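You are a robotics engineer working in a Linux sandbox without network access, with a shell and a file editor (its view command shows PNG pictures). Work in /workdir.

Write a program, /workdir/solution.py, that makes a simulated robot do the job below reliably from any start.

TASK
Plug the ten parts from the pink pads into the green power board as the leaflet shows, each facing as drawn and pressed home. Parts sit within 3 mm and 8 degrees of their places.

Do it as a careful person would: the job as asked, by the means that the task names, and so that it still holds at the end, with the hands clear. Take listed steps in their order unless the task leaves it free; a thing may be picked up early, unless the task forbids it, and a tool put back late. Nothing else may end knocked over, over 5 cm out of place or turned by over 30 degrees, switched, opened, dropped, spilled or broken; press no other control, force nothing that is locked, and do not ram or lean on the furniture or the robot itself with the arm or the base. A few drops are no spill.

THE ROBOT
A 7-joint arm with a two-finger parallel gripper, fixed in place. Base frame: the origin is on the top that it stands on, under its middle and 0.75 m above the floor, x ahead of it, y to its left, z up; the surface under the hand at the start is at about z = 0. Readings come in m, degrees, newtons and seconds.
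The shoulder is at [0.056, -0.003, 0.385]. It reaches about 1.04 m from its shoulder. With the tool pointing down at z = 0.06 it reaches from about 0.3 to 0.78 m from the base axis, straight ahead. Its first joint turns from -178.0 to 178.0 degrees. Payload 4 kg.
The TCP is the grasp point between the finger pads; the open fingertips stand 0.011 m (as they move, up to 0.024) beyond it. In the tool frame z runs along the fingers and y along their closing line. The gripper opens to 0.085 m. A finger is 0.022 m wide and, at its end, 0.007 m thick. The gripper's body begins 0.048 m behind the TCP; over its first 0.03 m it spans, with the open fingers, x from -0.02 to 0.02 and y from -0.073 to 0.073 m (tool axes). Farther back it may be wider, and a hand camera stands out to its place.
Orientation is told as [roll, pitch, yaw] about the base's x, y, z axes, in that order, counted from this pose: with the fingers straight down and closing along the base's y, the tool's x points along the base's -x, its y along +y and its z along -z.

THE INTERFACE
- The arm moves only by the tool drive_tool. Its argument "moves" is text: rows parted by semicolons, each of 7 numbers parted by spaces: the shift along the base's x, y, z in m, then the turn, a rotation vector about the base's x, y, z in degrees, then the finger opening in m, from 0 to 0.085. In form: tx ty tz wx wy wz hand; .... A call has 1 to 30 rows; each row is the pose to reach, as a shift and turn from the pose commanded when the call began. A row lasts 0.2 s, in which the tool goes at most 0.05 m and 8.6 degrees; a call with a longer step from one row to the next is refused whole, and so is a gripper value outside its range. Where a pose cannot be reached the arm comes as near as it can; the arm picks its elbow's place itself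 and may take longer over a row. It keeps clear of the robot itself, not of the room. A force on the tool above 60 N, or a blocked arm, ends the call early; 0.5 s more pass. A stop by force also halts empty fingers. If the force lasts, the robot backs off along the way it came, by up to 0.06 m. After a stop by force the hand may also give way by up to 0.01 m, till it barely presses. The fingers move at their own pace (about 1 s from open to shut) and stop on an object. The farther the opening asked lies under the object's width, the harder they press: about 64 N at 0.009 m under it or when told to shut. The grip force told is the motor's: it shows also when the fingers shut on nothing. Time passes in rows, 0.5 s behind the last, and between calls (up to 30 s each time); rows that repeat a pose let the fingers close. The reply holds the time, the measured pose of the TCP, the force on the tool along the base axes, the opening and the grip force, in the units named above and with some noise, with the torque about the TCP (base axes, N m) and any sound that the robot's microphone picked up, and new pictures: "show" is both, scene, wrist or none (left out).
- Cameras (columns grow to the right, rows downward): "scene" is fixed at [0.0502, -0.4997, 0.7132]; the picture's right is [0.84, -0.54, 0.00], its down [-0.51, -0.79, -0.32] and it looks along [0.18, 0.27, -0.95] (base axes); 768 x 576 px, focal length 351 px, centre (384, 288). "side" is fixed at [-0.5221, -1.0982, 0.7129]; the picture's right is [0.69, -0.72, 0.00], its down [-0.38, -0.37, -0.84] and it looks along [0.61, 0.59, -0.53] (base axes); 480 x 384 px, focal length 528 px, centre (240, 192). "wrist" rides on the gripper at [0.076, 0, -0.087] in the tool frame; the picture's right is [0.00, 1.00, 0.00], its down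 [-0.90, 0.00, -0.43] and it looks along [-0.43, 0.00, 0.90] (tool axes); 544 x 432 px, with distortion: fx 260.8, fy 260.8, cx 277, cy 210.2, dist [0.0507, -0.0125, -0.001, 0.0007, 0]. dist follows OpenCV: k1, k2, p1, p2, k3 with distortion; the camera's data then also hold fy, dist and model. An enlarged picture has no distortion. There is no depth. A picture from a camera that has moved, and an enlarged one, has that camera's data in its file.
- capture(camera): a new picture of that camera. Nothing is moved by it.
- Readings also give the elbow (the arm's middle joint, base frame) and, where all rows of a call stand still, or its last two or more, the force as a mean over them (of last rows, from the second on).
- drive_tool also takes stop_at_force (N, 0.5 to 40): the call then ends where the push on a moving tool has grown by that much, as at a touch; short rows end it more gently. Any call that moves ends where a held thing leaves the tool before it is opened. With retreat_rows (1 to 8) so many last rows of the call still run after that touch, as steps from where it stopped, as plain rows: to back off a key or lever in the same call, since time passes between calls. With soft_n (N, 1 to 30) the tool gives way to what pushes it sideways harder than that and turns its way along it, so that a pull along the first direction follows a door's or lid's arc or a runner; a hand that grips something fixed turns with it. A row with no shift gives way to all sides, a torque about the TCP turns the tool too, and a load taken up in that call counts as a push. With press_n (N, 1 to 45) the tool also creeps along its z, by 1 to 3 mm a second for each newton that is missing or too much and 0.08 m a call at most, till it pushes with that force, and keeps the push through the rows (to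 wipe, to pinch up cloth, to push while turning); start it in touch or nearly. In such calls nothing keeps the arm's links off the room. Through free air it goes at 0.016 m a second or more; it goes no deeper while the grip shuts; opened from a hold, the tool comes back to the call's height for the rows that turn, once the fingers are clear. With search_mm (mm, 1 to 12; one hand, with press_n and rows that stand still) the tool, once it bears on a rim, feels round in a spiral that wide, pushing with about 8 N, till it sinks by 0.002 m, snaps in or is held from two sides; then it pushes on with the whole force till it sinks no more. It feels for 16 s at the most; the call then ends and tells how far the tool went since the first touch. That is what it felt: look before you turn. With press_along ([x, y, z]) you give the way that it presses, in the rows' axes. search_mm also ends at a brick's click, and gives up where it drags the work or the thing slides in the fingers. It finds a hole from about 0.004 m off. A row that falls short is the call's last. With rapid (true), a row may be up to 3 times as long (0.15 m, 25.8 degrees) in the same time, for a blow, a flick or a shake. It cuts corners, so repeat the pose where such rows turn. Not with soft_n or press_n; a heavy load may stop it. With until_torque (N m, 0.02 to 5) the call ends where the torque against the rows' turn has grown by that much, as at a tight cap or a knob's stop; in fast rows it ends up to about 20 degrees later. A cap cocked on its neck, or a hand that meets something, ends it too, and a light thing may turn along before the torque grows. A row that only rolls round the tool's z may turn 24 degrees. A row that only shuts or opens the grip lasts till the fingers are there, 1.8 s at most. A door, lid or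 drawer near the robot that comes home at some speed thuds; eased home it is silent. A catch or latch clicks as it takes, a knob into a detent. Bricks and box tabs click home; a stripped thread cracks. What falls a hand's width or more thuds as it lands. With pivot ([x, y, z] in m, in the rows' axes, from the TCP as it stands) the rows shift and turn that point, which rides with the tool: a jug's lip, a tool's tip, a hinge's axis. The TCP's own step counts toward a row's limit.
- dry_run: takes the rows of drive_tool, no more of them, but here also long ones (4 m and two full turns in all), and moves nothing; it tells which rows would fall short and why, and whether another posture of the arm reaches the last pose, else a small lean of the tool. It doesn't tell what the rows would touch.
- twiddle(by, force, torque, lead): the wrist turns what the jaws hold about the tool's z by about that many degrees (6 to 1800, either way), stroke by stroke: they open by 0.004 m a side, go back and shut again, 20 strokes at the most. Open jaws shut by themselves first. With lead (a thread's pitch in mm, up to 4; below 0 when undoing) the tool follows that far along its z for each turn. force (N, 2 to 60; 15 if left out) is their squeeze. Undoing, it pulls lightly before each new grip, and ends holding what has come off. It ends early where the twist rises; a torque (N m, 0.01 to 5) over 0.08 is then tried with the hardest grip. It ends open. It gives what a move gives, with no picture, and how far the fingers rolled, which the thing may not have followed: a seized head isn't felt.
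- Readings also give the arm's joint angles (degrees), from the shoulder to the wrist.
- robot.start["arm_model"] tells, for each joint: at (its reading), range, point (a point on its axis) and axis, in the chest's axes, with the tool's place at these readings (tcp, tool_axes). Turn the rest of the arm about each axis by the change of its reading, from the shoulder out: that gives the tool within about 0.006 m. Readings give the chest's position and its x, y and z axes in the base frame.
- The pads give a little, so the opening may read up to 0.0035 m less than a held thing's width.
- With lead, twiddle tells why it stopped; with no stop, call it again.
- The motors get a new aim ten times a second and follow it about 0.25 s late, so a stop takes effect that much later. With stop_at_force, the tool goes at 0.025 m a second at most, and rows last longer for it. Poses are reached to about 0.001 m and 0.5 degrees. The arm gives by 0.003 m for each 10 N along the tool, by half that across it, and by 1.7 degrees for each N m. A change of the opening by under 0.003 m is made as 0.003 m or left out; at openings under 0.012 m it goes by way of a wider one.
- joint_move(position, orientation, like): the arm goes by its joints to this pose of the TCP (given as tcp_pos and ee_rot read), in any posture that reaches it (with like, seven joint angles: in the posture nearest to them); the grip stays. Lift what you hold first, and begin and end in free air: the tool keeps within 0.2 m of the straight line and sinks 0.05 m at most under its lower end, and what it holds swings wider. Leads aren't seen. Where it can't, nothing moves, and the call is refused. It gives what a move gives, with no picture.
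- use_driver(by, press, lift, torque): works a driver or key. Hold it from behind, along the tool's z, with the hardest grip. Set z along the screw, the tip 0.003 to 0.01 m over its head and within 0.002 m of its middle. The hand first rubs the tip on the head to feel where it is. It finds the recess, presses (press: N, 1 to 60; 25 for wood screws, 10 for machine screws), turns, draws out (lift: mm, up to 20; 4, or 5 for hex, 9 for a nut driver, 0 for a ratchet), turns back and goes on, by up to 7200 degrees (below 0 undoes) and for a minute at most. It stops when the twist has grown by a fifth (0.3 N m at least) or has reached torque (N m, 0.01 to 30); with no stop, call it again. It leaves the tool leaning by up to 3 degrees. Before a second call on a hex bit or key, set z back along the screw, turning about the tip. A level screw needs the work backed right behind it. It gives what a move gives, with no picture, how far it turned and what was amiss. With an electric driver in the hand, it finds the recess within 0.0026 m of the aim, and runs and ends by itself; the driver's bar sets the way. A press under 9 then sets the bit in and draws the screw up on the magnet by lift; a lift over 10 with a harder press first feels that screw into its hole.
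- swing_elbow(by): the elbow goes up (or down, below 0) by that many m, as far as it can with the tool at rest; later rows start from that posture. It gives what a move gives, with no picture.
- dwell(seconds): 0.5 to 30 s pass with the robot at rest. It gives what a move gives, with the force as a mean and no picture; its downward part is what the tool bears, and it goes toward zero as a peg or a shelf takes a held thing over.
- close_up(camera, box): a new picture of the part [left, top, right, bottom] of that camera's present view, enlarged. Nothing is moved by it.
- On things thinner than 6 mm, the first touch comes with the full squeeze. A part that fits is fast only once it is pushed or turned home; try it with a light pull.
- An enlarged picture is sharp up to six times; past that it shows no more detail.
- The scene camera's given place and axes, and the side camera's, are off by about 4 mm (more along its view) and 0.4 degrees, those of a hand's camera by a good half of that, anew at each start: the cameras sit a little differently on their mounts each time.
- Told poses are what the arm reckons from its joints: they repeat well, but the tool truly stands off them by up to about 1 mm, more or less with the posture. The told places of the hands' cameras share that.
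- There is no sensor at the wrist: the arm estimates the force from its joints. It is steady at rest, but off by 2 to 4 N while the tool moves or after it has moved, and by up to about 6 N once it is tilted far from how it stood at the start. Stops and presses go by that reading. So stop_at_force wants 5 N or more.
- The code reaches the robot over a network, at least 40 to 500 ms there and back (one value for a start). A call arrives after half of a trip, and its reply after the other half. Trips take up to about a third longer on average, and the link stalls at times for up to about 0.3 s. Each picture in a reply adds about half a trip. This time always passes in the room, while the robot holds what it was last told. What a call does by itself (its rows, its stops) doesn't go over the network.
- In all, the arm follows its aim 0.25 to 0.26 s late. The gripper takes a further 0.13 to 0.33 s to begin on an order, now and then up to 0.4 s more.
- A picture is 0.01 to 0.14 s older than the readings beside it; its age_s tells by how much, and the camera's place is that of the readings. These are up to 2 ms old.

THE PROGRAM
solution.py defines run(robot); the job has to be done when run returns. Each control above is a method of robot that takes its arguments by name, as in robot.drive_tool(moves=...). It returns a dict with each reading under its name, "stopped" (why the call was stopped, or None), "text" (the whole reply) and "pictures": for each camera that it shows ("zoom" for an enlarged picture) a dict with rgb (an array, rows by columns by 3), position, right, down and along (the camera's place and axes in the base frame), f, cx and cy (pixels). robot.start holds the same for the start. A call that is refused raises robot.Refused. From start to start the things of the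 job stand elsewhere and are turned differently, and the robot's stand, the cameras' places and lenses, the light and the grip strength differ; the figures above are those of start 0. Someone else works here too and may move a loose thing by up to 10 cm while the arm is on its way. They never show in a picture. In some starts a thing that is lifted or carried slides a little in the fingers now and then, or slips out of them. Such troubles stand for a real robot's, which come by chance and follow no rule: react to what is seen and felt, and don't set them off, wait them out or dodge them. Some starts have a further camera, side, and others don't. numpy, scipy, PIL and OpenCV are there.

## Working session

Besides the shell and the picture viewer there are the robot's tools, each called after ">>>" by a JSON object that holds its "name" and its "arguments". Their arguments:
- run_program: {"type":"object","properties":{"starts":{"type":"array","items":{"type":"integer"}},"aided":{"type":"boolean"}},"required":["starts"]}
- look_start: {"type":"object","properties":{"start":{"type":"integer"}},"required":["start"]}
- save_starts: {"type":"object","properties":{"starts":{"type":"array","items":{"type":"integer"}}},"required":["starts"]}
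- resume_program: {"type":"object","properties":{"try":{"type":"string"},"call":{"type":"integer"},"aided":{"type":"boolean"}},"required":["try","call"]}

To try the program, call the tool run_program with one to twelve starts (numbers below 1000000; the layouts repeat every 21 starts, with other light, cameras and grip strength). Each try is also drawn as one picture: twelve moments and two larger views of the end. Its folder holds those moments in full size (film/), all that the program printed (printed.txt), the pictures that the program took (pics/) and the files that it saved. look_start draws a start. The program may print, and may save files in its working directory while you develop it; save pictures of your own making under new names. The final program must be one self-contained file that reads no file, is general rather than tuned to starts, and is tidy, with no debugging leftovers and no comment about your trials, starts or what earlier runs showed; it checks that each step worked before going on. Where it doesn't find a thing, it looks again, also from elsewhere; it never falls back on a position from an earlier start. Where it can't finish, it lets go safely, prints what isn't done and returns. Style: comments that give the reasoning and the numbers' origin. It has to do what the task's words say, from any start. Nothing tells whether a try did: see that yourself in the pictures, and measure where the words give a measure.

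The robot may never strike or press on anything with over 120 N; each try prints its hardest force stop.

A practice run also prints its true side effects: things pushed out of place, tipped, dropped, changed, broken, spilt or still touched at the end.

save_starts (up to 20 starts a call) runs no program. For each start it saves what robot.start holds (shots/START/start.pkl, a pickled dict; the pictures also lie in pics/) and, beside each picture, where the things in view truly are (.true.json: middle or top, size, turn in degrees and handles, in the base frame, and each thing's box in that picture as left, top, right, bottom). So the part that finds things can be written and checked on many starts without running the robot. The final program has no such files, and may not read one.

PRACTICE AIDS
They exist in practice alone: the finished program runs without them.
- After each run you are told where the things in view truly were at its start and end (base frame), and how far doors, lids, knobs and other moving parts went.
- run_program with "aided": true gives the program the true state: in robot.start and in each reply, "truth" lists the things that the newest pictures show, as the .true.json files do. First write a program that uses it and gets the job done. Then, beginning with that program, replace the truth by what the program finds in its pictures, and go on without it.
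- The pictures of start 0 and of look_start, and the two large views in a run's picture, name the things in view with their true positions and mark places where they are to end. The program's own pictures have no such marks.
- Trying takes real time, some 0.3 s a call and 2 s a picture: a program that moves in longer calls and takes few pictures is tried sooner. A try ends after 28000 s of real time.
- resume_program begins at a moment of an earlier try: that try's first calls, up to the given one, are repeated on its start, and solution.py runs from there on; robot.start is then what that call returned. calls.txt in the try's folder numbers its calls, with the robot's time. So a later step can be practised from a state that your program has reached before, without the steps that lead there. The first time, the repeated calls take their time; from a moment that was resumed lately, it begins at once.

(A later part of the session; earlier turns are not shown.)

```bash
cd /workdir && cat src/j_job.py
```

```text
# ----------------------------------------------------------------------------
# The job
# ----------------------------------------------------------------------------

TOUCH = 7.0  # N; the force reading is off by up to 4 N while the tool moves
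HARDEST = 48.0  # N; push fits take 45 at the most, and the robot stops by itself at 60
STIFFNESS = 2.5  # N for each mm that the tool is sent into something hard
ROUNDS = 8  # of looking and acting for one part, before the next has its turn


class Job:
    """held is the pose, in the tool's axes, of the part in the grasp; gripped is where it last came to sit."""

    def __init__(self, robot):
        self.arm = Arm(robot)
        self.bench = Bench(self.arm)
        self.part = self.grasp = self.held = self.gripped = None

    def load(self):
        return solids() if self.held is None else placed(self.held, self.part.kind.solids)

    def in_view(self):
        """The shapes that hide things from the hand camera: the fingers and what they hold."""
        fingers = Shape([box(*spans, "black") for spans in finger_spans(self.arm.gap)], pitch=10)
        return [(fingers, self.arm.T)] + ([] if self.held is None else [(self.part.kind.shape, self.arm.T @ self.held)])

    def hover(self, tool):
        q = hover_posture(self.bench, tool, self.arm.q)
        if q is None:
            raise Mishap("the place is out of reach")
        self.arm.travel(q, self.bench.obstacles(), self.load())

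    def lower(self, way, pace=1.0):
        """Move on slowly by that vector; tells whether nothing was touched."""
        return self.arm.glide(shift(way) @ self.arm.aim, pace, stop_at_force=TOUCH)

    def rise(self, way):
        """Start slowly, since pins may still be in their holes."""
        self.arm.glide(shift(10 * unit(way)) @ self.arm.T, 3)
        self.arm.glide(shift(way - 10 * unit(way)) @ self.arm.aim, 10)

    def let_go(self):
        self.part.T, self.held = self.arm.T @ self.held, None
        self.arm.grip(self.grasp.opening)
        self.rise(HOVER * way_out(self.arm.T))

    def pick(self, grasp):
        arm, part, kind = self.arm, self.part, self.part.kind
        arm.grip(grasp.opening)
        self.hover(part.T @ grasp.G)
        # A last look shows that the part is still there, and takes out this posture's own error.
        view = arm.look(carry(part.T, kind.shape.middle), 3 * kind.radius)
        T, share = fit(kind.shape, part.T, [view], (1.5, 1, 0.6), (part.T, trust((0.5, 0.5, 0.2), 1)),
                       self.bench.shapes(part) + self.in_view())
        if share < 0.4:
            raise Mishap(f"the {part.name} is not where it was")
        tool, out = T @ grasp.G, way_out(T @ grasp.G)
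        reached = arm.glide(shift(18 * out) @ tool, 5, stop_at_force=TOUCH)
        if reached:
            arm.settle(shift(18 * out) @ tool)
            reached = self.lower(-18 * out, 1.5) or (arm.T[:3, 3] - tool[:3, 3]) @ out < 1.2
        if not reached:
            self.rise(HOVER * out)
            raise Mishap(f"the fingers met something over the {part.name}")
        if not arm.stopped:
            arm.settle(tool, [out])
        arm.grip(grasp.closing)
        # The fingers centre the part and square it to their faces; only the rest of their miss remains.
        miss = difference(inv(tool) @ arm.T, np.eye(4)) * [1, 0, 1, 0, 1, 0]
        self.held = self.gripped = inv(grasp.G @ nudged(np.eye(4), miss))
        self.grasp, part.T = grasp, None
        if not self.holding():
            self.let_go()
            raise Mishap(f"the fingers did not close on the {part.name} as they should")
        self.draw_out()

    def comes_free(self, shape, where, height):
        """Lift the held part a little; tells whether the pad or board that its pins were in stayed behind.

        These are so light that they would come along before the force reading showed it.
        """
        pins = (self.arm.T @ self.held)[:3, 3]
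        self.arm.glide(shift(height * EZ) @ self.arm.aim, 2)
        view = self.arm.look(pins, 220)
        now, _ = max((fit(shape, S, [view], (4, 2, 1), (S, trust(3, 3)), self.in_view())
                      for S in (where, shift(0.8 * height * EZ) @ where)), key=lambda found: found[1])
        return carry(now @ inv(where), pins)[2] - pins[2] < height / 3

    def draw_out(self):
        """Lift the part. Pins that lean in a seat or a socket jam there, so it is set upright first."""
        arm, bench, T = self.arm, self.bench, self.arm.T @ self.held
        holes = [(pad.shape, where, seat) for pad, where in bench.pads for _, seat in pad.seats]
        holes += [(BOARD, bench.board, socket.home) for socket in SOCKETS]
        shape, where, hole = min(holes, key=lambda h: np.linalg.norm((h[1] @ h[2] - T)[:3, 3]))
        if np.linalg.norm((where @ hole - T)[:3, 3]) > 6 or slant(T[:3, 2]) > 12:
            return self.rise((HOVER + 10) * EZ)
        pins, upright = carry(T, -3 * EZ), turn(np.cross(T[:3, 2], EZ), slant(T[:3, 2]))
        start, aside = arm.T, np.cross(where[:3, 3] - pins, EZ)
        for lean in (0, 2, -2, 4, -4):
            arm.glide(shift(pins) @ pose(turn(aside, lean) @ upright) @ shift(-pins) @ start, 2)
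            if self.comes_free(shape, where, 15):
                return self.rise((HOVER - 5) * EZ)
        arm.glide(start, 2)
        self.let_go()
        raise Mishap(f"the {self.part.name} sticks where it is")

    def holding(self):
        """The pads give by up to 3.5 mm."""
        return self.arm.squeeze > 5 and max(self.grasp.width - 3.8, 1) < self.arm.gap < self.grasp.width + 1.5

    def watch_part(self, pushed=False):
        """Measure how the part sits in the fingers now.

        One picture tells its distance to 1 mm only, so each fit is tied to a way in which the part can have
        got there: it stayed, it slid along the fingers, or a push drove it up or tipped it between the pads.
        """
        arm, kind = self.arm, self.part.kind
        if not self.holding():
            raise Slipped(f"the {self.part.name} is no longer in the fingers")
        T, fingers = arm.T @ self.gripped, self.in_view()[:1]
        middle = carry(T, kind.shape.middle)
        view = arm.look(middle, 3 * kind.radius + 10)
        evidence = [Evidence(view, self.bench.balance, middle, kind.radius + 5, fingers)]
        _, y, z = arm.T[:3, :3].T
        patch = carry(arm.T, (fingertip(arm.gap) - self.grasp.bite / 2) * EZ)
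        slide, lift = np.r_[z, 0, 0, 0], np.r_[way_out(arm.T), 0, 0, 0]
        tip = np.radians(np.r_[np.cross(y, T[:3, 3] - patch), y])
        sight = unit(middle - view.T[:3, 3])
        scatter = np.diag([0.4] * 3 + [np.radians(0.6)] * 3) - 0.35 * np.outer(*[np.r_[sight, 0, 0, 0]] * 2)

        def tried(step, *ways):
            spread, S = np.vstack([scatter, *ways]), nudged(T, step)
            return Sighting(kind, evidence, S, fingers, (S, np.linalg.inv(spread.T @ spread)))

        def merit(found):
            step = difference(found.T @ shift(kind.body), T @ shift(kind.body))
            return found.share + 0.3 * found.match - 0.01 * np.linalg.norm(step[:3]) - 0.3 * np.linalg.norm(step[3:])

        stayed = tried(np.zeros(6), *[lift, 3 * tip] * pushed)
        others = [tried(mm * slide, 1.5 * slide, 3 * tip) for mm in np.arange(0, self.grasp.bite + 2.5, 2.5)]
        others += [tried(mm * lift + degrees * tip, 1.5 * lift, 4 * tip)
                   for mm in (0, 2.5, 5) for degrees in (-20, -10, 0, 10, 20) if pushed]
        found = max(stayed, *others, key=lambda found: merit(found) + 0.05 * (found is stayed))
        if found.share < 0.35:
            raise Unseen(f"the {self.part.name} does not show in the fingers as it should")
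        self.held = inv(arm.T) @ found.T
        if pushed or found is not stayed:
            self.gripped = self.held

    def watch_board(self):
        """Measure the board around the socket from where the hand is; it is loose and may have moved."""
        bench = self.bench
        view = self.arm.look(carry(bench.board, self.part.socket.home[:3, 3]), 190)
        level = levelled(bench.board, PCB_TOP)
        others = self.in_view() + [(kind.shape, T) for kind, T in bench.placed_parts(None)]
        for reaches in ((2, 1.2, 0.6), (8, 5, 3, 1.5, 0.6)):
            T, share = fit(BOARD, level, [view], reaches, (level, LEVEL), others)
            if share > 0.35:
                return bench.move_board(T)
        raise Moved("the board is not where it was")

    def height(self):
        """How far the held part is above home."""
        return self.bench.off_home(self.part, self.arm.T @ self.held)[0][2]

    def push(self, lowest):
        """Push down in steps of 6 N until the part snaps in or the tool is at its lowest; tells the force.

        The mouths of the holes are about 2 mm deep. Held pins that are not 1 mm in at 20 N stand on the
        rim, and those that are not through at 32 N are wedged; more force would only turn the part in the fingers.
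        """
        arm, force = self.arm, 0
        arm.snapped = False
        while not (arm.snapped or force > HARDEST or arm.T[2, 3] < lowest):
            if not arm.glide(shift(-2.4 * EZ) @ arm.aim, 1.2):
                break
            force = STIFFNESS * (arm.T[2, 3] - arm.aim[2, 3])
            if self.held is not None and force > np.interp(self.part.kind.plug_length - self.height(),
                                                           (-2, -1, 0.8, 1, 2, 2.4), (8, 18, 18, 30, 32, HARDEST)):
                break
        arm.glide(shift((arm.T[2, 3] - arm.aim[2, 3]) * EZ) @ arm.aim, 3)
        self.part.snapped = arm.snapped
        return force

    def insert(self, facing):
        """Bring the held part's pins into the socket, push it home and let go."""
        arm, bench, part, length = self.arm, self.bench, self.part, self.part.kind.plug_length

        def tool(height=0.0):
            return shift(height * EZ) @ bench.board @ part.socket.home @ facing @ inv(self.held)

        self.watch_part()
        self.hover(tool())
        self.watch_board()
        self.watch_part()
        arm.glide(tool(length + 8), 6)
        # The holes catch pins that are up to 0.8 mm off. One camera tells least well how far things
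        # are, so after a miss try nearer and farther first.
        for along, across in ((0, 0), (0, 0), (0.8, 0), (-0.8, 0), (0, 0.8), (0, -0.8), (1.6, 0), (-1.6, 0)):
            self.watch_board()
            self.watch_part()
            if clearance(placed(tool(), hand(self.grasp.width)), bench.things())[0] < 0:
                raise Mishap(f"the {part.name} has slid too far in the fingers")
            sight = unit((arm.T[:3, :3] @ (CAMERA[:3, 3] - 24 * EZ)) * [1, 1, 0])
            over, force = shift(along * sight + across * np.cross(EZ, sight)) @ tool(length + 1.8), 0
            if arm.glide(over, 2.4, stop_at_force=TOUCH):
                arm.settle(over, point=carry(self.held, -length * EZ))
                force = self.push(tool(-3)[2, 3])
            if part.snapped:
                return self.let_go()
            with contextlib.suppress(Mishap):  # the hand must not go anywhere before the part is known to be free
                self.watch_part(pushed=True)
            # Half way in, it is more than the grip can push and is left to be pressed.
            if force > 25 and 1.5 < self.height() < length - 2.4:
                return self.let_go()
            pushed = arm.aim
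            if not self.comes_free(BOARD, bench.board, np.clip(length + 8 - self.height(), 8, 16)):
                arm.glide(pushed, 2)  # it is fast, though no snap was heard
                return self.let_go()
        raise Mishap(f"the pins of the {part.name} do not find the socket")

    def press(self):
        """Press a part that stands in its socket home with the closed fingertips."""
        arm, bench, part = self.arm, self.bench, self.part
        options = []
        for yaw in (90, 270, 0, 180):  # the seam between the fingers had better cross the part's long top edges
            R = turn(EZ, yaw) @ TOOL_DOWN
            G = part.socket.home @ pose(R, part.kind.crown + fingertip(0) * EZ)
            if clearance(placed(bench.board @ G, hand(0)), bench.things(part))[0] > MARGIN:
                options.append((arm.joints.best(bench.board @ G, arm.q)[1] + 2 * (yaw % 180 == 0), G))
        if not options:
            raise Mishap(f"the fingers find no room on the {part.name}")
        G = min(options, key=lambda option: option[0])[1]
        # A part that leans has the pins of its high end on the rim; a drag towards its low end frees them.
        drag = 3 * unit(part.T[:3, 2] * [1, 1, 0]) * (slant(part.T[:3, 2]) > 3)
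        arm.grip(0)
        self.hover(bench.board @ G)
        self.watch_board()
        arm.settle(shift(18 * EZ) @ bench.board @ G)
        self.lower(-18 * EZ)
        arm.glide(shift(drag - 2 * EZ) @ arm.aim, 1)
        self.push((bench.board @ G)[2, 3] - 3)
        self.rise(HOVER * EZ)

    def put_down(self, place):
        self.hover(place @ inv(self.held))
        with contextlib.suppress(Unseen):
            self.watch_part()
        self.arm.settle(shift(8 * EZ) @ place @ inv(self.held))
        self.lower(-12 * EZ)
        self.let_go()

    def set_aside(self):
        """Put the held part on a pad, in a way that it stays lying if the grasp allows."""
        bench, kind = self.bench, self.part.kind
        for rest in [*resting_poses(kind), shift(kind.plug_length * EZ)]:
            for place in free_places(bench, self.part, rest):
                tool = place @ inv(self.held)
                if (slant(-tool[:3, 2]) < STEEPEST and clearance(placed(tool, self.grasp.solids), bench.obstacles())[0] > 0
                        and hover_posture(bench, tool) is not None):
                    return self.put_down(place)
        raise Mishap(f"there is no place for the {self.part.name}")

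    def recover(self):
        """Free the hand and get it clear, whatever went wrong."""
        arm = self.arm
        arm.aim = arm.T
        for way in (self.set_aside, lambda: (self.lower(-arm.T[2, 3] * EZ, 5), self.let_go())):
            # Fingers that stand where they were sent have nothing between them.
            if self.held is not None and arm.gap > self.grasp.closing + 1:
                with contextlib.suppress(Mishap):
                    way()
        if self.held is not None:
            self.part.last, self.held = arm.T[:3, 3], None
        with contextlib.suppress(Mishap):
            if arm.T[2, 3] < 110:
                self.rise(HOVER * way_out(arm.T))

    def carry_in(self):
        """Take the part from where it is seen to its socket, or to where it is better to grasp."""
        bench, part = self.bench, self.part
        grasp, goal, direct = plan(bench, part)
        facing = inv(bench.board @ part.socket.home) @ goal
        self.pick(grasp)
        if not direct:
            return self.put_down(goal)
        try:
            self.insert(facing)
        except Moved:
            self.rise(HOVER * EZ)
            bench.find_board(bench.overviews((-80, 80), self.load()), self.load())
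            self.insert(facing)

    def plug_in(self, part):
        """Work on a part until it is home. Each round begins by looking where it is and how it lies."""
        bench, self.part, presses = self.bench, part, 0
        for _ in range(ROUNDS):
            try:
                bench.locate(part)
                tips, lean, twist = bench.off_home(part, part.T)
                if np.linalg.norm(tips) < 1.5 and lean < 5 and twist < 5 and (part.snapped or presses):
                    part.home = True
                    return
                if np.linalg.norm(tips[:2]) < 2.5 and tips[2] < part.kind.plug_length + 3 and lean < 25 and twist < 10 and presses < 2:
                    presses += 1
                    self.press()
                else:
                    presses, part.snapped = 0, False
                    self.carry_in()
                if part.snapped:
                    self.watch_board()
                    part.home = bench.shows_home(part, [self.arm.look(part.T[:3, 3], 4 * part.kind.radius)])
                    if part.home:
                        return
            except Lost as mishap:
                return print(mishap)
            except Mishap as mishap:
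                print(f"{mishap}; looking again")
                self.recover()
                bench.doubt = True

    def check(self):
        """Look the whole board over from two sides; a part that does not show at home is open again."""
        bench = self.bench
        bench.find_board(bench.overviews((-80, 80)))
        views = bench.views(bench.board[:3, 3], 230, 240, 2)
        for part in bench.parts:
            if part.home and not bench.shows_home(part, views):
                part.T, part.home = bench.board @ part.socket.home, False

    def work(self):
        bench = self.bench
        for attempt in range(3):
            try:
                bench.survey()
                break
            except Mishap as mishap:
                print(f"{mishap}; looking again")
                bench.row = None
        else:
            return
        for _ in range(3):
            for part in bench.parts:
                if not part.home:
                    self.plug_in(part)
            with contextlib.suppress(Mishap):
                self.check()
            if all(part.home for part in bench.parts):
                return


def run(robot):
    job = Job(robot)
    try:
        job.work()
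    finally:
        job.recover()
    missing = [part.name for part in job.bench.parts if not part.home]
    print("Not plugged in: " + ", ".join(missing) if missing else "All ten parts are plugged in.")
```

```bash
cd /workdir && cat src/f_sight.py src/g_plane.py; cat dev/hook.py dev/r1.py dev/r2.py lg.sh; ls runs | tail -12
```

```text
# ----------------------------------------------------------------------------
# Finding a part's pose from its colours
# ----------------------------------------------------------------------------

# Colours in a picture that is balanced so that the pads come out as PINK.
PINK, WOOD = (170, 120, 132), (150, 100, 45)
PAINTS = dict(black=(40, 41, 42), white=(220, 224, 223), yellow=(224, 204, 40), navy=(53, 100, 179),
              purple=(89, 52, 127), teal=(30, 94, 100), blue=(59, 131, 228), red=(201, 53, 48),
              green=(110, 209, 97), gold=(208, 170, 57), metal=(180, 186, 184))
BLACK, *SHINY = (list(PAINTS).index(name) for name in ("black", "gold", "metal"))
SURE = 2.0  # the most that one pixel may say for or against a colour (a log of odds)
BINS = (48, 48, 16)


def colour_bins(rgb):
    """Bin by the logs of red / green, blue / green and brightness: shade shifts only the last."""
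    r, g, b = np.moveaxis(np.log(np.minimum(rgb, 300) + 12), -1, 0)  # the 12 calms the grain of dark pixels
    index = [(r - g + 1.2) / 3, (b - g + 1.6) / 3, (np.maximum(np.maximum(r, g), b) - 2.6) / 3.2]
    return np.ravel_multi_index([(v * n).astype(int) for v, n in zip(index, BINS)], BINS, mode="clip")


def density(rgb, blur):
    counts = np.bincount(colour_bins(rgb).ravel(), minlength=np.prod(BINS)).reshape(BINS)
    return gaussian_filter(counts / max(counts.sum(), 1), blur, mode="nearest").ravel()


@functools.cache
def paint_densities():
    """How each paint may look: lit directly or by what the pads and the wood throw back, with gloss or glare."""
    def linear(colour):
        return (np.array(colour) / 255) ** 2.2

    where, direct, strength, glaring, sheen = np.random.default_rng(0).random((5, 30000, 1))
    bounce = 0.5 * np.where(where < 0.7, linear(PINK), linear(WOOD))
    light = (bounce + direct ** 0.7 * (1 - bounce)) * 0.45 * 3.7 ** strength
    gloss = np.where(glaring < 0.12, 0.5 * sheen ** 2, light * (0.007 + 0.032 * sheen))
    return np.array([density(255 * (linear(paint) * light + gloss) ** (1 / 2.2), (1, 1, 0.6)) for paint in PAINTS.values()])


@functools.cache
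def paint_numbers(shape):
    """Each box's place in PAINTS, or one past the end for colours that tell nothing."""
    return np.array([list(PAINTS).index(b[2]) if b[2] in PAINTS else len(PAINTS) for b in shape.boxes])


class Evidence:
    """What each pixel of a view says for each paint, against the colours that surround the target.

    Pixels within `radius` of the target do not count as surroundings. Those that show one of the
    other shapes say nothing, unless it is a pad or the bare board, which no part resembles.
    """

    def __init__(self, view, balance, target, radius=0, others=()):
        self.view, self.eye = view, view.T[:3, 3]
        depth = carry(inv(view.T), target)[2]
        self.scale = max(round(0.4 * view.f / depth), 1)  # pixels of about 0.4 mm are fine enough
        self.grain = self.scale * depth / view.f
        w, h = view.size // self.scale
        rgb = cv2.resize(view.rgb[:h * self.scale, :w * self.scale], (w, h), interpolation=cv2.INTER_AREA) * balance
        self.pixels = (np.dstack(np.meshgrid(np.arange(w), np.arange(h))) + 0.5) * self.scale - 0.5
        self.depth, self.taken, self.says = np.full((h, w), np.inf), np.zeros((h, w), bool), np.zeros((h, w))
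        for shape, T in others:
            self.leave_out(shape, T)
        far = np.linalg.norm(self.pixels - view.project(target), axis=2) * depth / view.f > radius
        around = rgb[far & ~self.taken][::3]
        usual = density(np.concatenate([around * shade for shade in (1, 1, 0.7, 0.5, 0.35)]), (0.8, 0.8, 0.8))
        odds = (paint_densities() + 1e-5) / (usual + 0.03 * paint_densities().sum(0) + 4e-5)
        odds[SHINY] = 0.5 + 0.5 * odds[SHINY]  # these often mirror their surroundings
        # So do glossy black faces, dimly: no dark pixel (under about 80) speaks against black.
        dark = np.arange(len(usual)) % BINS[2] <= 9
        odds[BLACK, dark] = np.maximum(odds[BLACK, dark], 1)
        table = np.c_[np.clip(np.log(odds), -SURE, SURE).T / SURE, np.zeros(len(usual))]
        self.says = np.float32(table)[colour_bins(rgb)]
        self.says[self.taken] = self.says[[0, -1]] = self.says[:, [0, -1]] = 0

    def leave_out(self, shape, T):
        cells, boxes, far = self.covered(shape, T)
        self.depth[cells] = far
        self.taken[cells] = np.array([b[2] not in ("pink", "board") for b in shape.boxes])[boxes]
        self.says[self.taken] = 0

    def covered(self, shape, T):
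        """The cells in which a shape shows in front of the others, which of its boxes shows there, and how far."""
        corners = self.view.project(carry(T, shape.corners)) / self.scale
        (left, top), (right, bottom) = np.clip([corners.min(0), corners.max(0) + 2], 0, 1e4).astype(int)
        back, window = inv(T), np.s_[top:bottom, left:right]
        first, far = shape.hit(carry(back, self.eye), self.view.rays(self.pixels[window]) @ back[:3, :3].T)
        rows, columns = np.nonzero(far < self.depth[window])
        return (rows + top, columns + left), first[rows, columns], far[rows, columns]

    def rate(self, shape, T):
        """How much of a shape's picture (mm2) has the right colours, less how much has wrong ones; and its area."""
        cells, boxes, _ = self.covered(shape, T)
        paints = paint_numbers(shape)[boxes]
        counts = np.where(np.isin(paints, SHINY), 0.3, paints < len(PAINTS)) * ~self.taken[cells]
        return np.array([self.says[(*cells, paints)].sum(), counts.sum()]) * self.grain ** 2

    def rate_many(self, shape, R, middles):
        """The first figure of rate, roughly, for many turns and places of the shape's middle."""
        ways, points, boxes, areas = shape.aspects
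        aspect = (np.float32(np.einsum("nij,ni->nj", R, self.eye - middles)) @ ways.T).argmax(1)
        back = inv(self.view.T)
        c = points[aspect] @ np.float32(back[:3, :3] @ R).transpose(0, 2, 1) + np.float32(carry(back, middles))[:, None]
        h, w, n = self.says.shape
        column, row = (np.clip((c[..., k] / c[..., 2] * self.view.f + self.view.centre[k] + 0.5) / self.scale,
                               0, most - 1).astype(int) for k, most in enumerate((w, h)))
        said = self.says.ravel()[(row * w + column) * n + paint_numbers(shape)[boxes][aspect]]
        return said.mean(1) * areas[aspect]

    def heat(self, kind, grid):
        """How much more of each of a kind's telling colours shows at each point of a level grid than around it."""
        cells = (self.view.project(grid) + 0.5) / self.scale - 0.5
        blur = 0.5 * kind.radius / (grid[0, 1, 0] - grid[0, 0, 0])
        shares = []
        for name in kind.tells:
            shown = sample(np.maximum(self.says[..., list(PAINTS).index(name)], 0) ** 2, cells)
            shares.append(cv2.GaussianBlur(shown, (0, 0), blur) - 1.5 * cv2.GaussianBlur(shown, (0, 0), 3 * blur))
        return np.prod(np.maximum(shares, 0), axis=0) ** (1 / len(shares))


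def guesses(kind, evidence, T, spread, most=8):
    """Distinct likely poses near T, by hill climbing from many random ones.

    spread holds, as rows, the shifts (mm) and turns (radians) by which the pose may be off; turns
    of a radian or more mean that the part may lie any way up.
    """
    shape, chance = kind.shape, np.random.default_rng(0)
    tumbled = np.abs(spread[:, 3:]).max() >= 1

    def rated(R, p):
        return R, p, sum(e.rate_many(shape, R, p) for e in evidence)

    def shaken(R, p, mm, degrees):
        sizes = np.maximum(np.linalg.norm(spread[:, :3], axis=1) / mm, np.linalg.norm(spread[:, 3:], axis=1) / np.radians(degrees))
        steps = chance.normal(size=(len(p), len(spread))) @ (spread / np.maximum(sizes, 1)[:, None])
        return rated(Rotation.from_rotvec(steps[:, 3:]).as_matrix() @ R, p + steps[:, :3])

    def climbed(R, p, score, rounds, mm, degrees):
        for _ in range(rounds):
            new = shaken(R, p, mm, degrees)
            better = new[2] > score
            R[better], p[better], score[better] = (values[better] for values in new)
        return R, p, score

    def best(R, p, score, count, degrees):
        order = np.argsort(-score)[:600]
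        likeness = np.max([R[order].reshape(-1, 9) @ (R[order] @ S[:3, :3]).reshape(-1, 9).T for S in kind.turns], axis=0)
        order = order[~np.triu(likeness > 1 + 2 * np.cos(np.radians(degrees)) + 1e-6, 1).any(0)][:count]
        return R[order], p[order], score[order]

    R, p, score = shaken(T[:3, :3], np.tile(carry(T, shape.middle), (3000, 1)), 100, 360)
    if tumbled:
        # Once the place is roughly known, spend the guesses on the turn.
        p = np.median(p[np.argsort(-score)[:40]], axis=0) + chance.normal(0, 2, (8000, 3))
        found = climbed(*best(*rated(Rotation.random(len(p), chance).as_matrix(), p), 500, 0), 12, 1.2, 8)
        found = best(*climbed(*best(*found, 120, 15), 20, 0.7, 5), 30, 25)
        # A boxy part looks much the same after quarter turns about its body, so try those of the best too.
        R, p, _ = best(*found, 6, 25)
        turned = R[:, None] @ Rotation.create_group("O").as_matrix()
        p = p[:, None] + (R[:, None] - turned) @ (kind.body - shape.middle)
        found = map(np.concatenate, zip(found, rated(turned.reshape(-1, 3, 3), p.reshape(-1, 3))))
    else:
        found = best(R, p, score, 100, 0)
    apart = 20 if tumbled else 5
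    R, p, score = best(*climbed(*best(*climbed(*found, 25, 0.7, 5), 24, apart), 50, 0.3, 2.5), most, apart)
    return [pose(r, c - r @ shape.middle) for r, c, s in zip(R, p, score) if s >= score[0] - 0.3 * abs(score[0])]


class Sighting:
    """A pose fitted to the edges, with how well the colours match (-1 to 1) and the share of edges met."""

    def __init__(self, kind, evidence, T, others, prior=None):
        self.T, self.share = fit(kind.shape, T, [e.view for e in evidence], (2, 1.2, 0.6), prior, others)
        self.right, area = sum(e.rate(kind.shape, self.T) for e in evidence)
        self.match, self.prior = self.right / (area + 20), prior


def likeliest(kind, evidence, starts, others, shakes=0):
    """The best of the fits from these (pose, prior) pairs; shaking it gets it out of near misses."""
    def merit(s):
        return 0.6 * s.right / most + s.share

    found = [Sighting(kind, evidence, T, others, prior) for T, prior in starts]
    most, chance = max(max(abs(s.right) for s in found), 1), np.random.default_rng(0)
    best = max(found, key=merit)
    for count in range(shakes):
        if count > 3 and best.share > 0.72:
            break
        size = (1 + count % 2) * np.array([0.4, 0.4, 0.4, 0.08, 0.08, 0.08])
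        T = nudged(best.T @ shift(kind.body), chance.normal(0, size)) @ shift(-kind.body)
        best = max(best, Sighting(kind, evidence, T, others, best.prior), key=merit)
    return best


def anyhow(mm):
    return np.diag([mm, mm, mm, 3, 3, 3.0])


def trust(mm, degrees):
    """The inverse covariance of a pose that is good to so much along, and about, each axis."""
    return np.diag(1 / np.r_[np.broadcast_to(mm, 3), np.radians(np.broadcast_to(degrees, 3))] ** 2)


# ----------------------------------------------------------------------------
# Finding the big things roughly, by their hue in pictures laid flat onto the bench
# ----------------------------------------------------------------------------

def level_grid(middle, half, step, z):
    ticks = np.arange(-(half // step), half // step + 1) * float(step)
    return np.dstack([*np.meshgrid(middle[0] + ticks, middle[1] + ticks), np.full((len(ticks),) * 2, z)])


def hues(views, grid):
    """Maps from 0 to 1 of what is pink in any view, and of what is unlike wood and pads in all that show it.

    Glare and the hand whiten or hide the wood, but in another place in each view.
    """
    pink, grey = np.zeros(grid.shape[:2], np.float32), np.full(grid.shape[:2], np.nan, np.float32)
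    for view in views:
        pixels = view.project(grid)
        r, g, b = np.moveaxis(np.log(sample(cv2.GaussianBlur(view.rgb, (0, 0), 0.8), pixels) + np.float32(12)), -1, 0)
        # log(r / g) and log(b / g) are about 0.32 and 0.09 on the pads, 0.39 and -0.57 on the wood.
        pink = np.maximum(pink, np.clip(np.min([r - g - 0.12, 0.7 - r + g, b - g + 0.2], axis=0) / 0.1, 0, 1))
        grey = np.fmin(grey, np.where(view.inside(pixels), np.clip((0.29 - r + g) / 0.14, 0, 1), np.nan))
    return pink, grey


def peaks(heat, apart, count):
    """Rows and columns of the highest points of a map, some cells apart."""
    heat, found = heat.copy(), []
    for _ in range(count):
        row, column = np.unravel_index(heat.argmax(), heat.shape)
        found.append((row, column))
        cv2.circle(heat, (int(column), int(row)), int(apart), -1.0, -1)
    return found


def beyond(points, size):
    """How far points lie outside a rectangle about the origin (below 0: inside)."""
    return (np.abs(points[..., :2]) - np.divide(size, 2)).max(-1)


def rectangles(hue, grid, size, count):
    """Likely poses of a rectangle that has the hue while its rim of 16 mm has not, with scores up to 1.

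    Up to half of it may lie where the map is blank.
    """
    step = grid[0, 1, 0] - grid[0, 0, 0]
    offsets = level_grid((0, 0), np.hypot(*size) / 2 + 24, step, 0)
    yaws, scores = np.arange(0, 180, np.degrees(2 * step / max(size))), []
    maps = np.float32(np.dstack([np.nan_to_num(hue - 0.5), np.isfinite(hue)]))

    def mean(part):
        total, seen = cv2.split(cv2.filter2D(maps, -1, np.float32(part / part.sum()), borderType=cv2.BORDER_CONSTANT))
        return total / np.maximum(seen, 0.5)

    for yaw in yaws:
        out = beyond(offsets @ turn(EZ, yaw), size)
        scores.append((mean(out < 0) + mean(np.abs(out + 12) < 12)) / 2 - mean(np.abs(out - 8) < 8))
    best, way = np.max(scores, axis=0), np.argmax(scores, axis=0)
    return [(pose(turn(EZ, yaws[way[cell]]), grid[cell] * [1, 1, 0]), best[cell])
            for cell in peaks(best, 0.8 * min(size) / step, count)]




import pickle,time,traceback
LOG=[]; PICS=[]
def say(*a):
    LOG.append('[%d] '%CALLS[0]+' '.join(str(x) for x in a))
CALLS=[0]
def r(v,n=1): return str(np.round(v,n).tolist()).replace(' ','')
class Spy:
    def __init__(s,robot): s._r=robot
    def __getattr__(s,k):
        v=getattr(s._r,k)
        if k in('start','Refused'): return v
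        def call(**kw):
            try: out=v(**kw)
            except s._r.Refused as e:
                say('REFUSED',k,e); raise
            CALLS[0]+=1; return out
        return call
def _wrap(cls,name,after):
    f=getattr(cls,name)
    def g(self,*a,**k):
        try: out=f(self,*a,**k)
        except Mishap as e:
            say('!!',name,type(e).__name__,e); raise
        after(self,out,*a,**k); return out
    setattr(cls,name,g)
_fit=fit; LAST=[]
def fit(*a,**k):
    o=_fit(*a,**k); LAST[:]=[o]; return o
_lk=likeliest; LL=[]
def likeliest(*a,**k):
    o=_lk(*a,**k); LL[:]=[o]; return o
_plan=plan
def plan(b,p):
    g,goal,direct=o=_plan(b,p); a,c=p.T@g.G,goal@g.G
    say('PLAN %s at %s tilt%.0f %s w%.1f bite%.1f ax%d lean %.0f/%.0f cam%s tip %s'%(p.name,r(p.T[:3,3]),slant(p.T[:3,2]),'dir' if direct else 'TWO>%.0f'%slant(goal[:3,2]),g.width,g.bite,np.abs(g.G[:3,1]).argmax(),slant(-a[:3,2]),slant(-c[:3,2]),'up' if c[2,0]>0 else 'dn',r(carry(g.G,fingertip(g.width)*EZ))))
    return o
def keep(tag,items):
    v=PICS[-1]; v['tag']=tag; v['items']=items
def _look(s,v,t,w):
    PICS.append(dict(jpg=cv2.imencode('.jpg',v.rgb,[1,95])[1],f=v.f,c=v.centre,T=v.T,tool=s.T,q=s.q,gap=s.gap,call=CALLS[0],tag='',items=[]))
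_wrap(Arm,'look',_look)
def _glide(s,o,T,*a,**k):
    j=CUR[0]
    if j is not None:
        if j.held is not None: t=j.bench.off_home(j.part,s.T@j.held)[0]
        else: t=carry(inv(j.bench.board@j.part.socket.home),carry(s.T,fingertip(0)*EZ))-j.part.kind.crown
        CURVE.append(('(%.1f,%.1f)'%tuple(t[:2]) if len(CURVE)==0 or s.snapped else '')+'%.1f@%.0f'%(t[2],2.5*(s.T[2,3]-T[2,3]))+('STOP' if s.stopped else '')); return
    if k or (a and a[0]<2): say('   glide z%.1f aim%.1f'%(s.T[2,3],T[2,3]),'xy',r(s.T[:2,3]-T[:2,3]),'F',r(s.force,0),'gap%.1f'%s.gap,'SNAP'*s.snapped,(s.stopped or '')[:12])
_wrap(Arm,'glide',_glide)
_wrap(Arm,'grip',lambda s,o,w: say('   grip %.1f -> %.1f %.0fN F'%(w,s.gap,s.squeeze),r(s.force)))
_wrap(Arm,'travel',lambda *a,**k: None)
def _ins(s,o,p):
    f=LL[0]; say('inspect',p.name,o,'%.2f/%.2f'%(f.match,f.share),r(f.T[:3,3]))
    for v in PICS[-4:]:
        if not v['tag']: v['tag']='insp'; v['items']=[(p.kind.name,f.T)]
_wrap(Bench,'inspect',_ins)
_wrap(Bench,'spot',lambda s,o,v,w=None: say('spot missing',[p.name for p in s.parts if p.T is None and not p.home]))
_wrap(Bench,'find_board',lambda s,o,*a,**k: say('board',r(s.board[:3,3]),r(heading(s.board[:3,0]))))
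def _wp(s,o,**k):
    d=difference(s.held,inv(s.grasp.G)); T=s.arm.T@s.held; sh=_fit(s.part.kind.shape,T,[View(dict(rgb=cv2.imdecode(PICS[-1]['jpg'],1),f=PICS[-1]['f'],cx=PICS[-1]['c'][0]+.5,cy=PICS[-1]['c'][1]+.5,right=EX,down=EY,along=EZ,position=EX),PICS[-1]['T'])],(.6,),(T,trust(.01,.01)),s.in_view()[:1])[1]
    say('  held',r(d[:3]),r(np.degrees(d[3:])),'%.2f'%sh,'grip %.1f %.0fN'%(s.arm.gap,s.arm.squeeze)); keep('held',[(s.part.kind.name,T)]); PICS[-1]['G']=s.grasp.G
_wrap(Job,'watch_part',_wp)
PB=[None]
def _wb(s,o):
    T=s.bench.board; h=s.part.socket.home[:3,3]; say('  board',r(carry(T,h)-carry(T if PB[0] is None else PB[0],h)),'%.2f'%LAST[0][1]); PB[0]=T; keep('board',[('board',T)])
_wrap(Job,'watch_board',_wb)
_lower=Job.lower
def lower(s,*a,**k):
    o=_lower(s,*a,**k)
    return o
Job.lower=lower
CURVE=[]
_push=Job.push
def push(s,low,**k):
    CURVE[:]=[]; CUR[0]=s; o=_push(s,low,**k); CUR[0]=None
    say('  PUSH',s.part.name,' '.join(CURVE[:-1]),'SNAP' if s.arm.snapped else 'no %.0f'%o); return o
Job.push=push
CUR=[None]
_wrap(Job,'watch_board',lambda s,o: None)
_wrap(Bench,'shows_home',lambda s,o,p,v: (say('  shows_home',p.name,o,'%.2f'%LAST[0][1],r(difference(inv(s.board@p.socket.home)@LAST[0][0],np.eye(4))*[1,1,1,57,57,57])),keep('home',[(p.kind.name,LAST[0][0])])))
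_wrap(Bench,'follow_pads',lambda s,o,p: say('  pad %.2f'%LAST[0][1],r(min((LAST[0][0][:3,3]-T[:3,3] for _,T in s.pads),key=np.linalg.norm))))
_wrap(Job,'recover',lambda s,o: say('recovered'))
_wrap(Job,'comes_free',lambda s,o,*a: o or say('STUCK'))
for n in('pick','draw_out','insert','press','put_down'): _wrap(Job,n,lambda s,o,*a,n=n: say(n,'done'))
def dump(job):
    open('log.txt','w').write('\n'.join(LOG)+'\n'); b=job.bench
    pickle.dump(dict(P=PICS,row=b.row,board=b.board,pads=[(PADS.index(p),T) for p,T in b.pads],stand=b.stand,parts=[(p.T,p.home) for p in b.parts],cam=job.arm.camera,bal=b.balance),open('log.pkl','wb'))
_run=run
def run(robot):
    t=time.time(); jobs=[]; init=Job.__init__
    def keepjob(s,rb): init(s,rb); jobs.append(s)
    Job.__init__=keepjob
    try: _run(Spy(robot))
    except Exception: print(traceback.format_exc()[-600:])
    dump(jobs[0]); print([int(p.home) for p in jobs[0].bench.parts],round(time.time()-t),'s real')
def run(robot):
    t=time.time(); job=Job(Spy(robot)); b=job.bench
    try:
        b.survey()
        for p in b.parts:
            if p.T is None or slant(p.T[:3,2])>8 or p.T[2,3]<15:
                try: b.locate(p)
                except Mishap as e: print(e)
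    except Exception: print(traceback.format_exc()[-300:])
    dump(job); print(''.join('?' if p.T is None else 'L' if slant(p.T[:3,2])>8 else '.' for p in b.parts),round(time.time()-t))
#!/bin/bash
# lg.sh RUN : compact log
cd /workdir; grep -v "glide\|grip .* -> \|done$\|  board \|  pad \|  held \|shows_home .* True\|spot missing \[\]" runs/$1*/log.txt | sed 's/ ([A-Z0-9 ]*)//; s/ tip .*//; s/  */ /g' | cut -c1-${2:-170}
040_start105
041_start105
042_start213
042_start214
042_start215
042_start216
042_start218
042_start219
042_start220
042_start221
043_start105
044_start105
```

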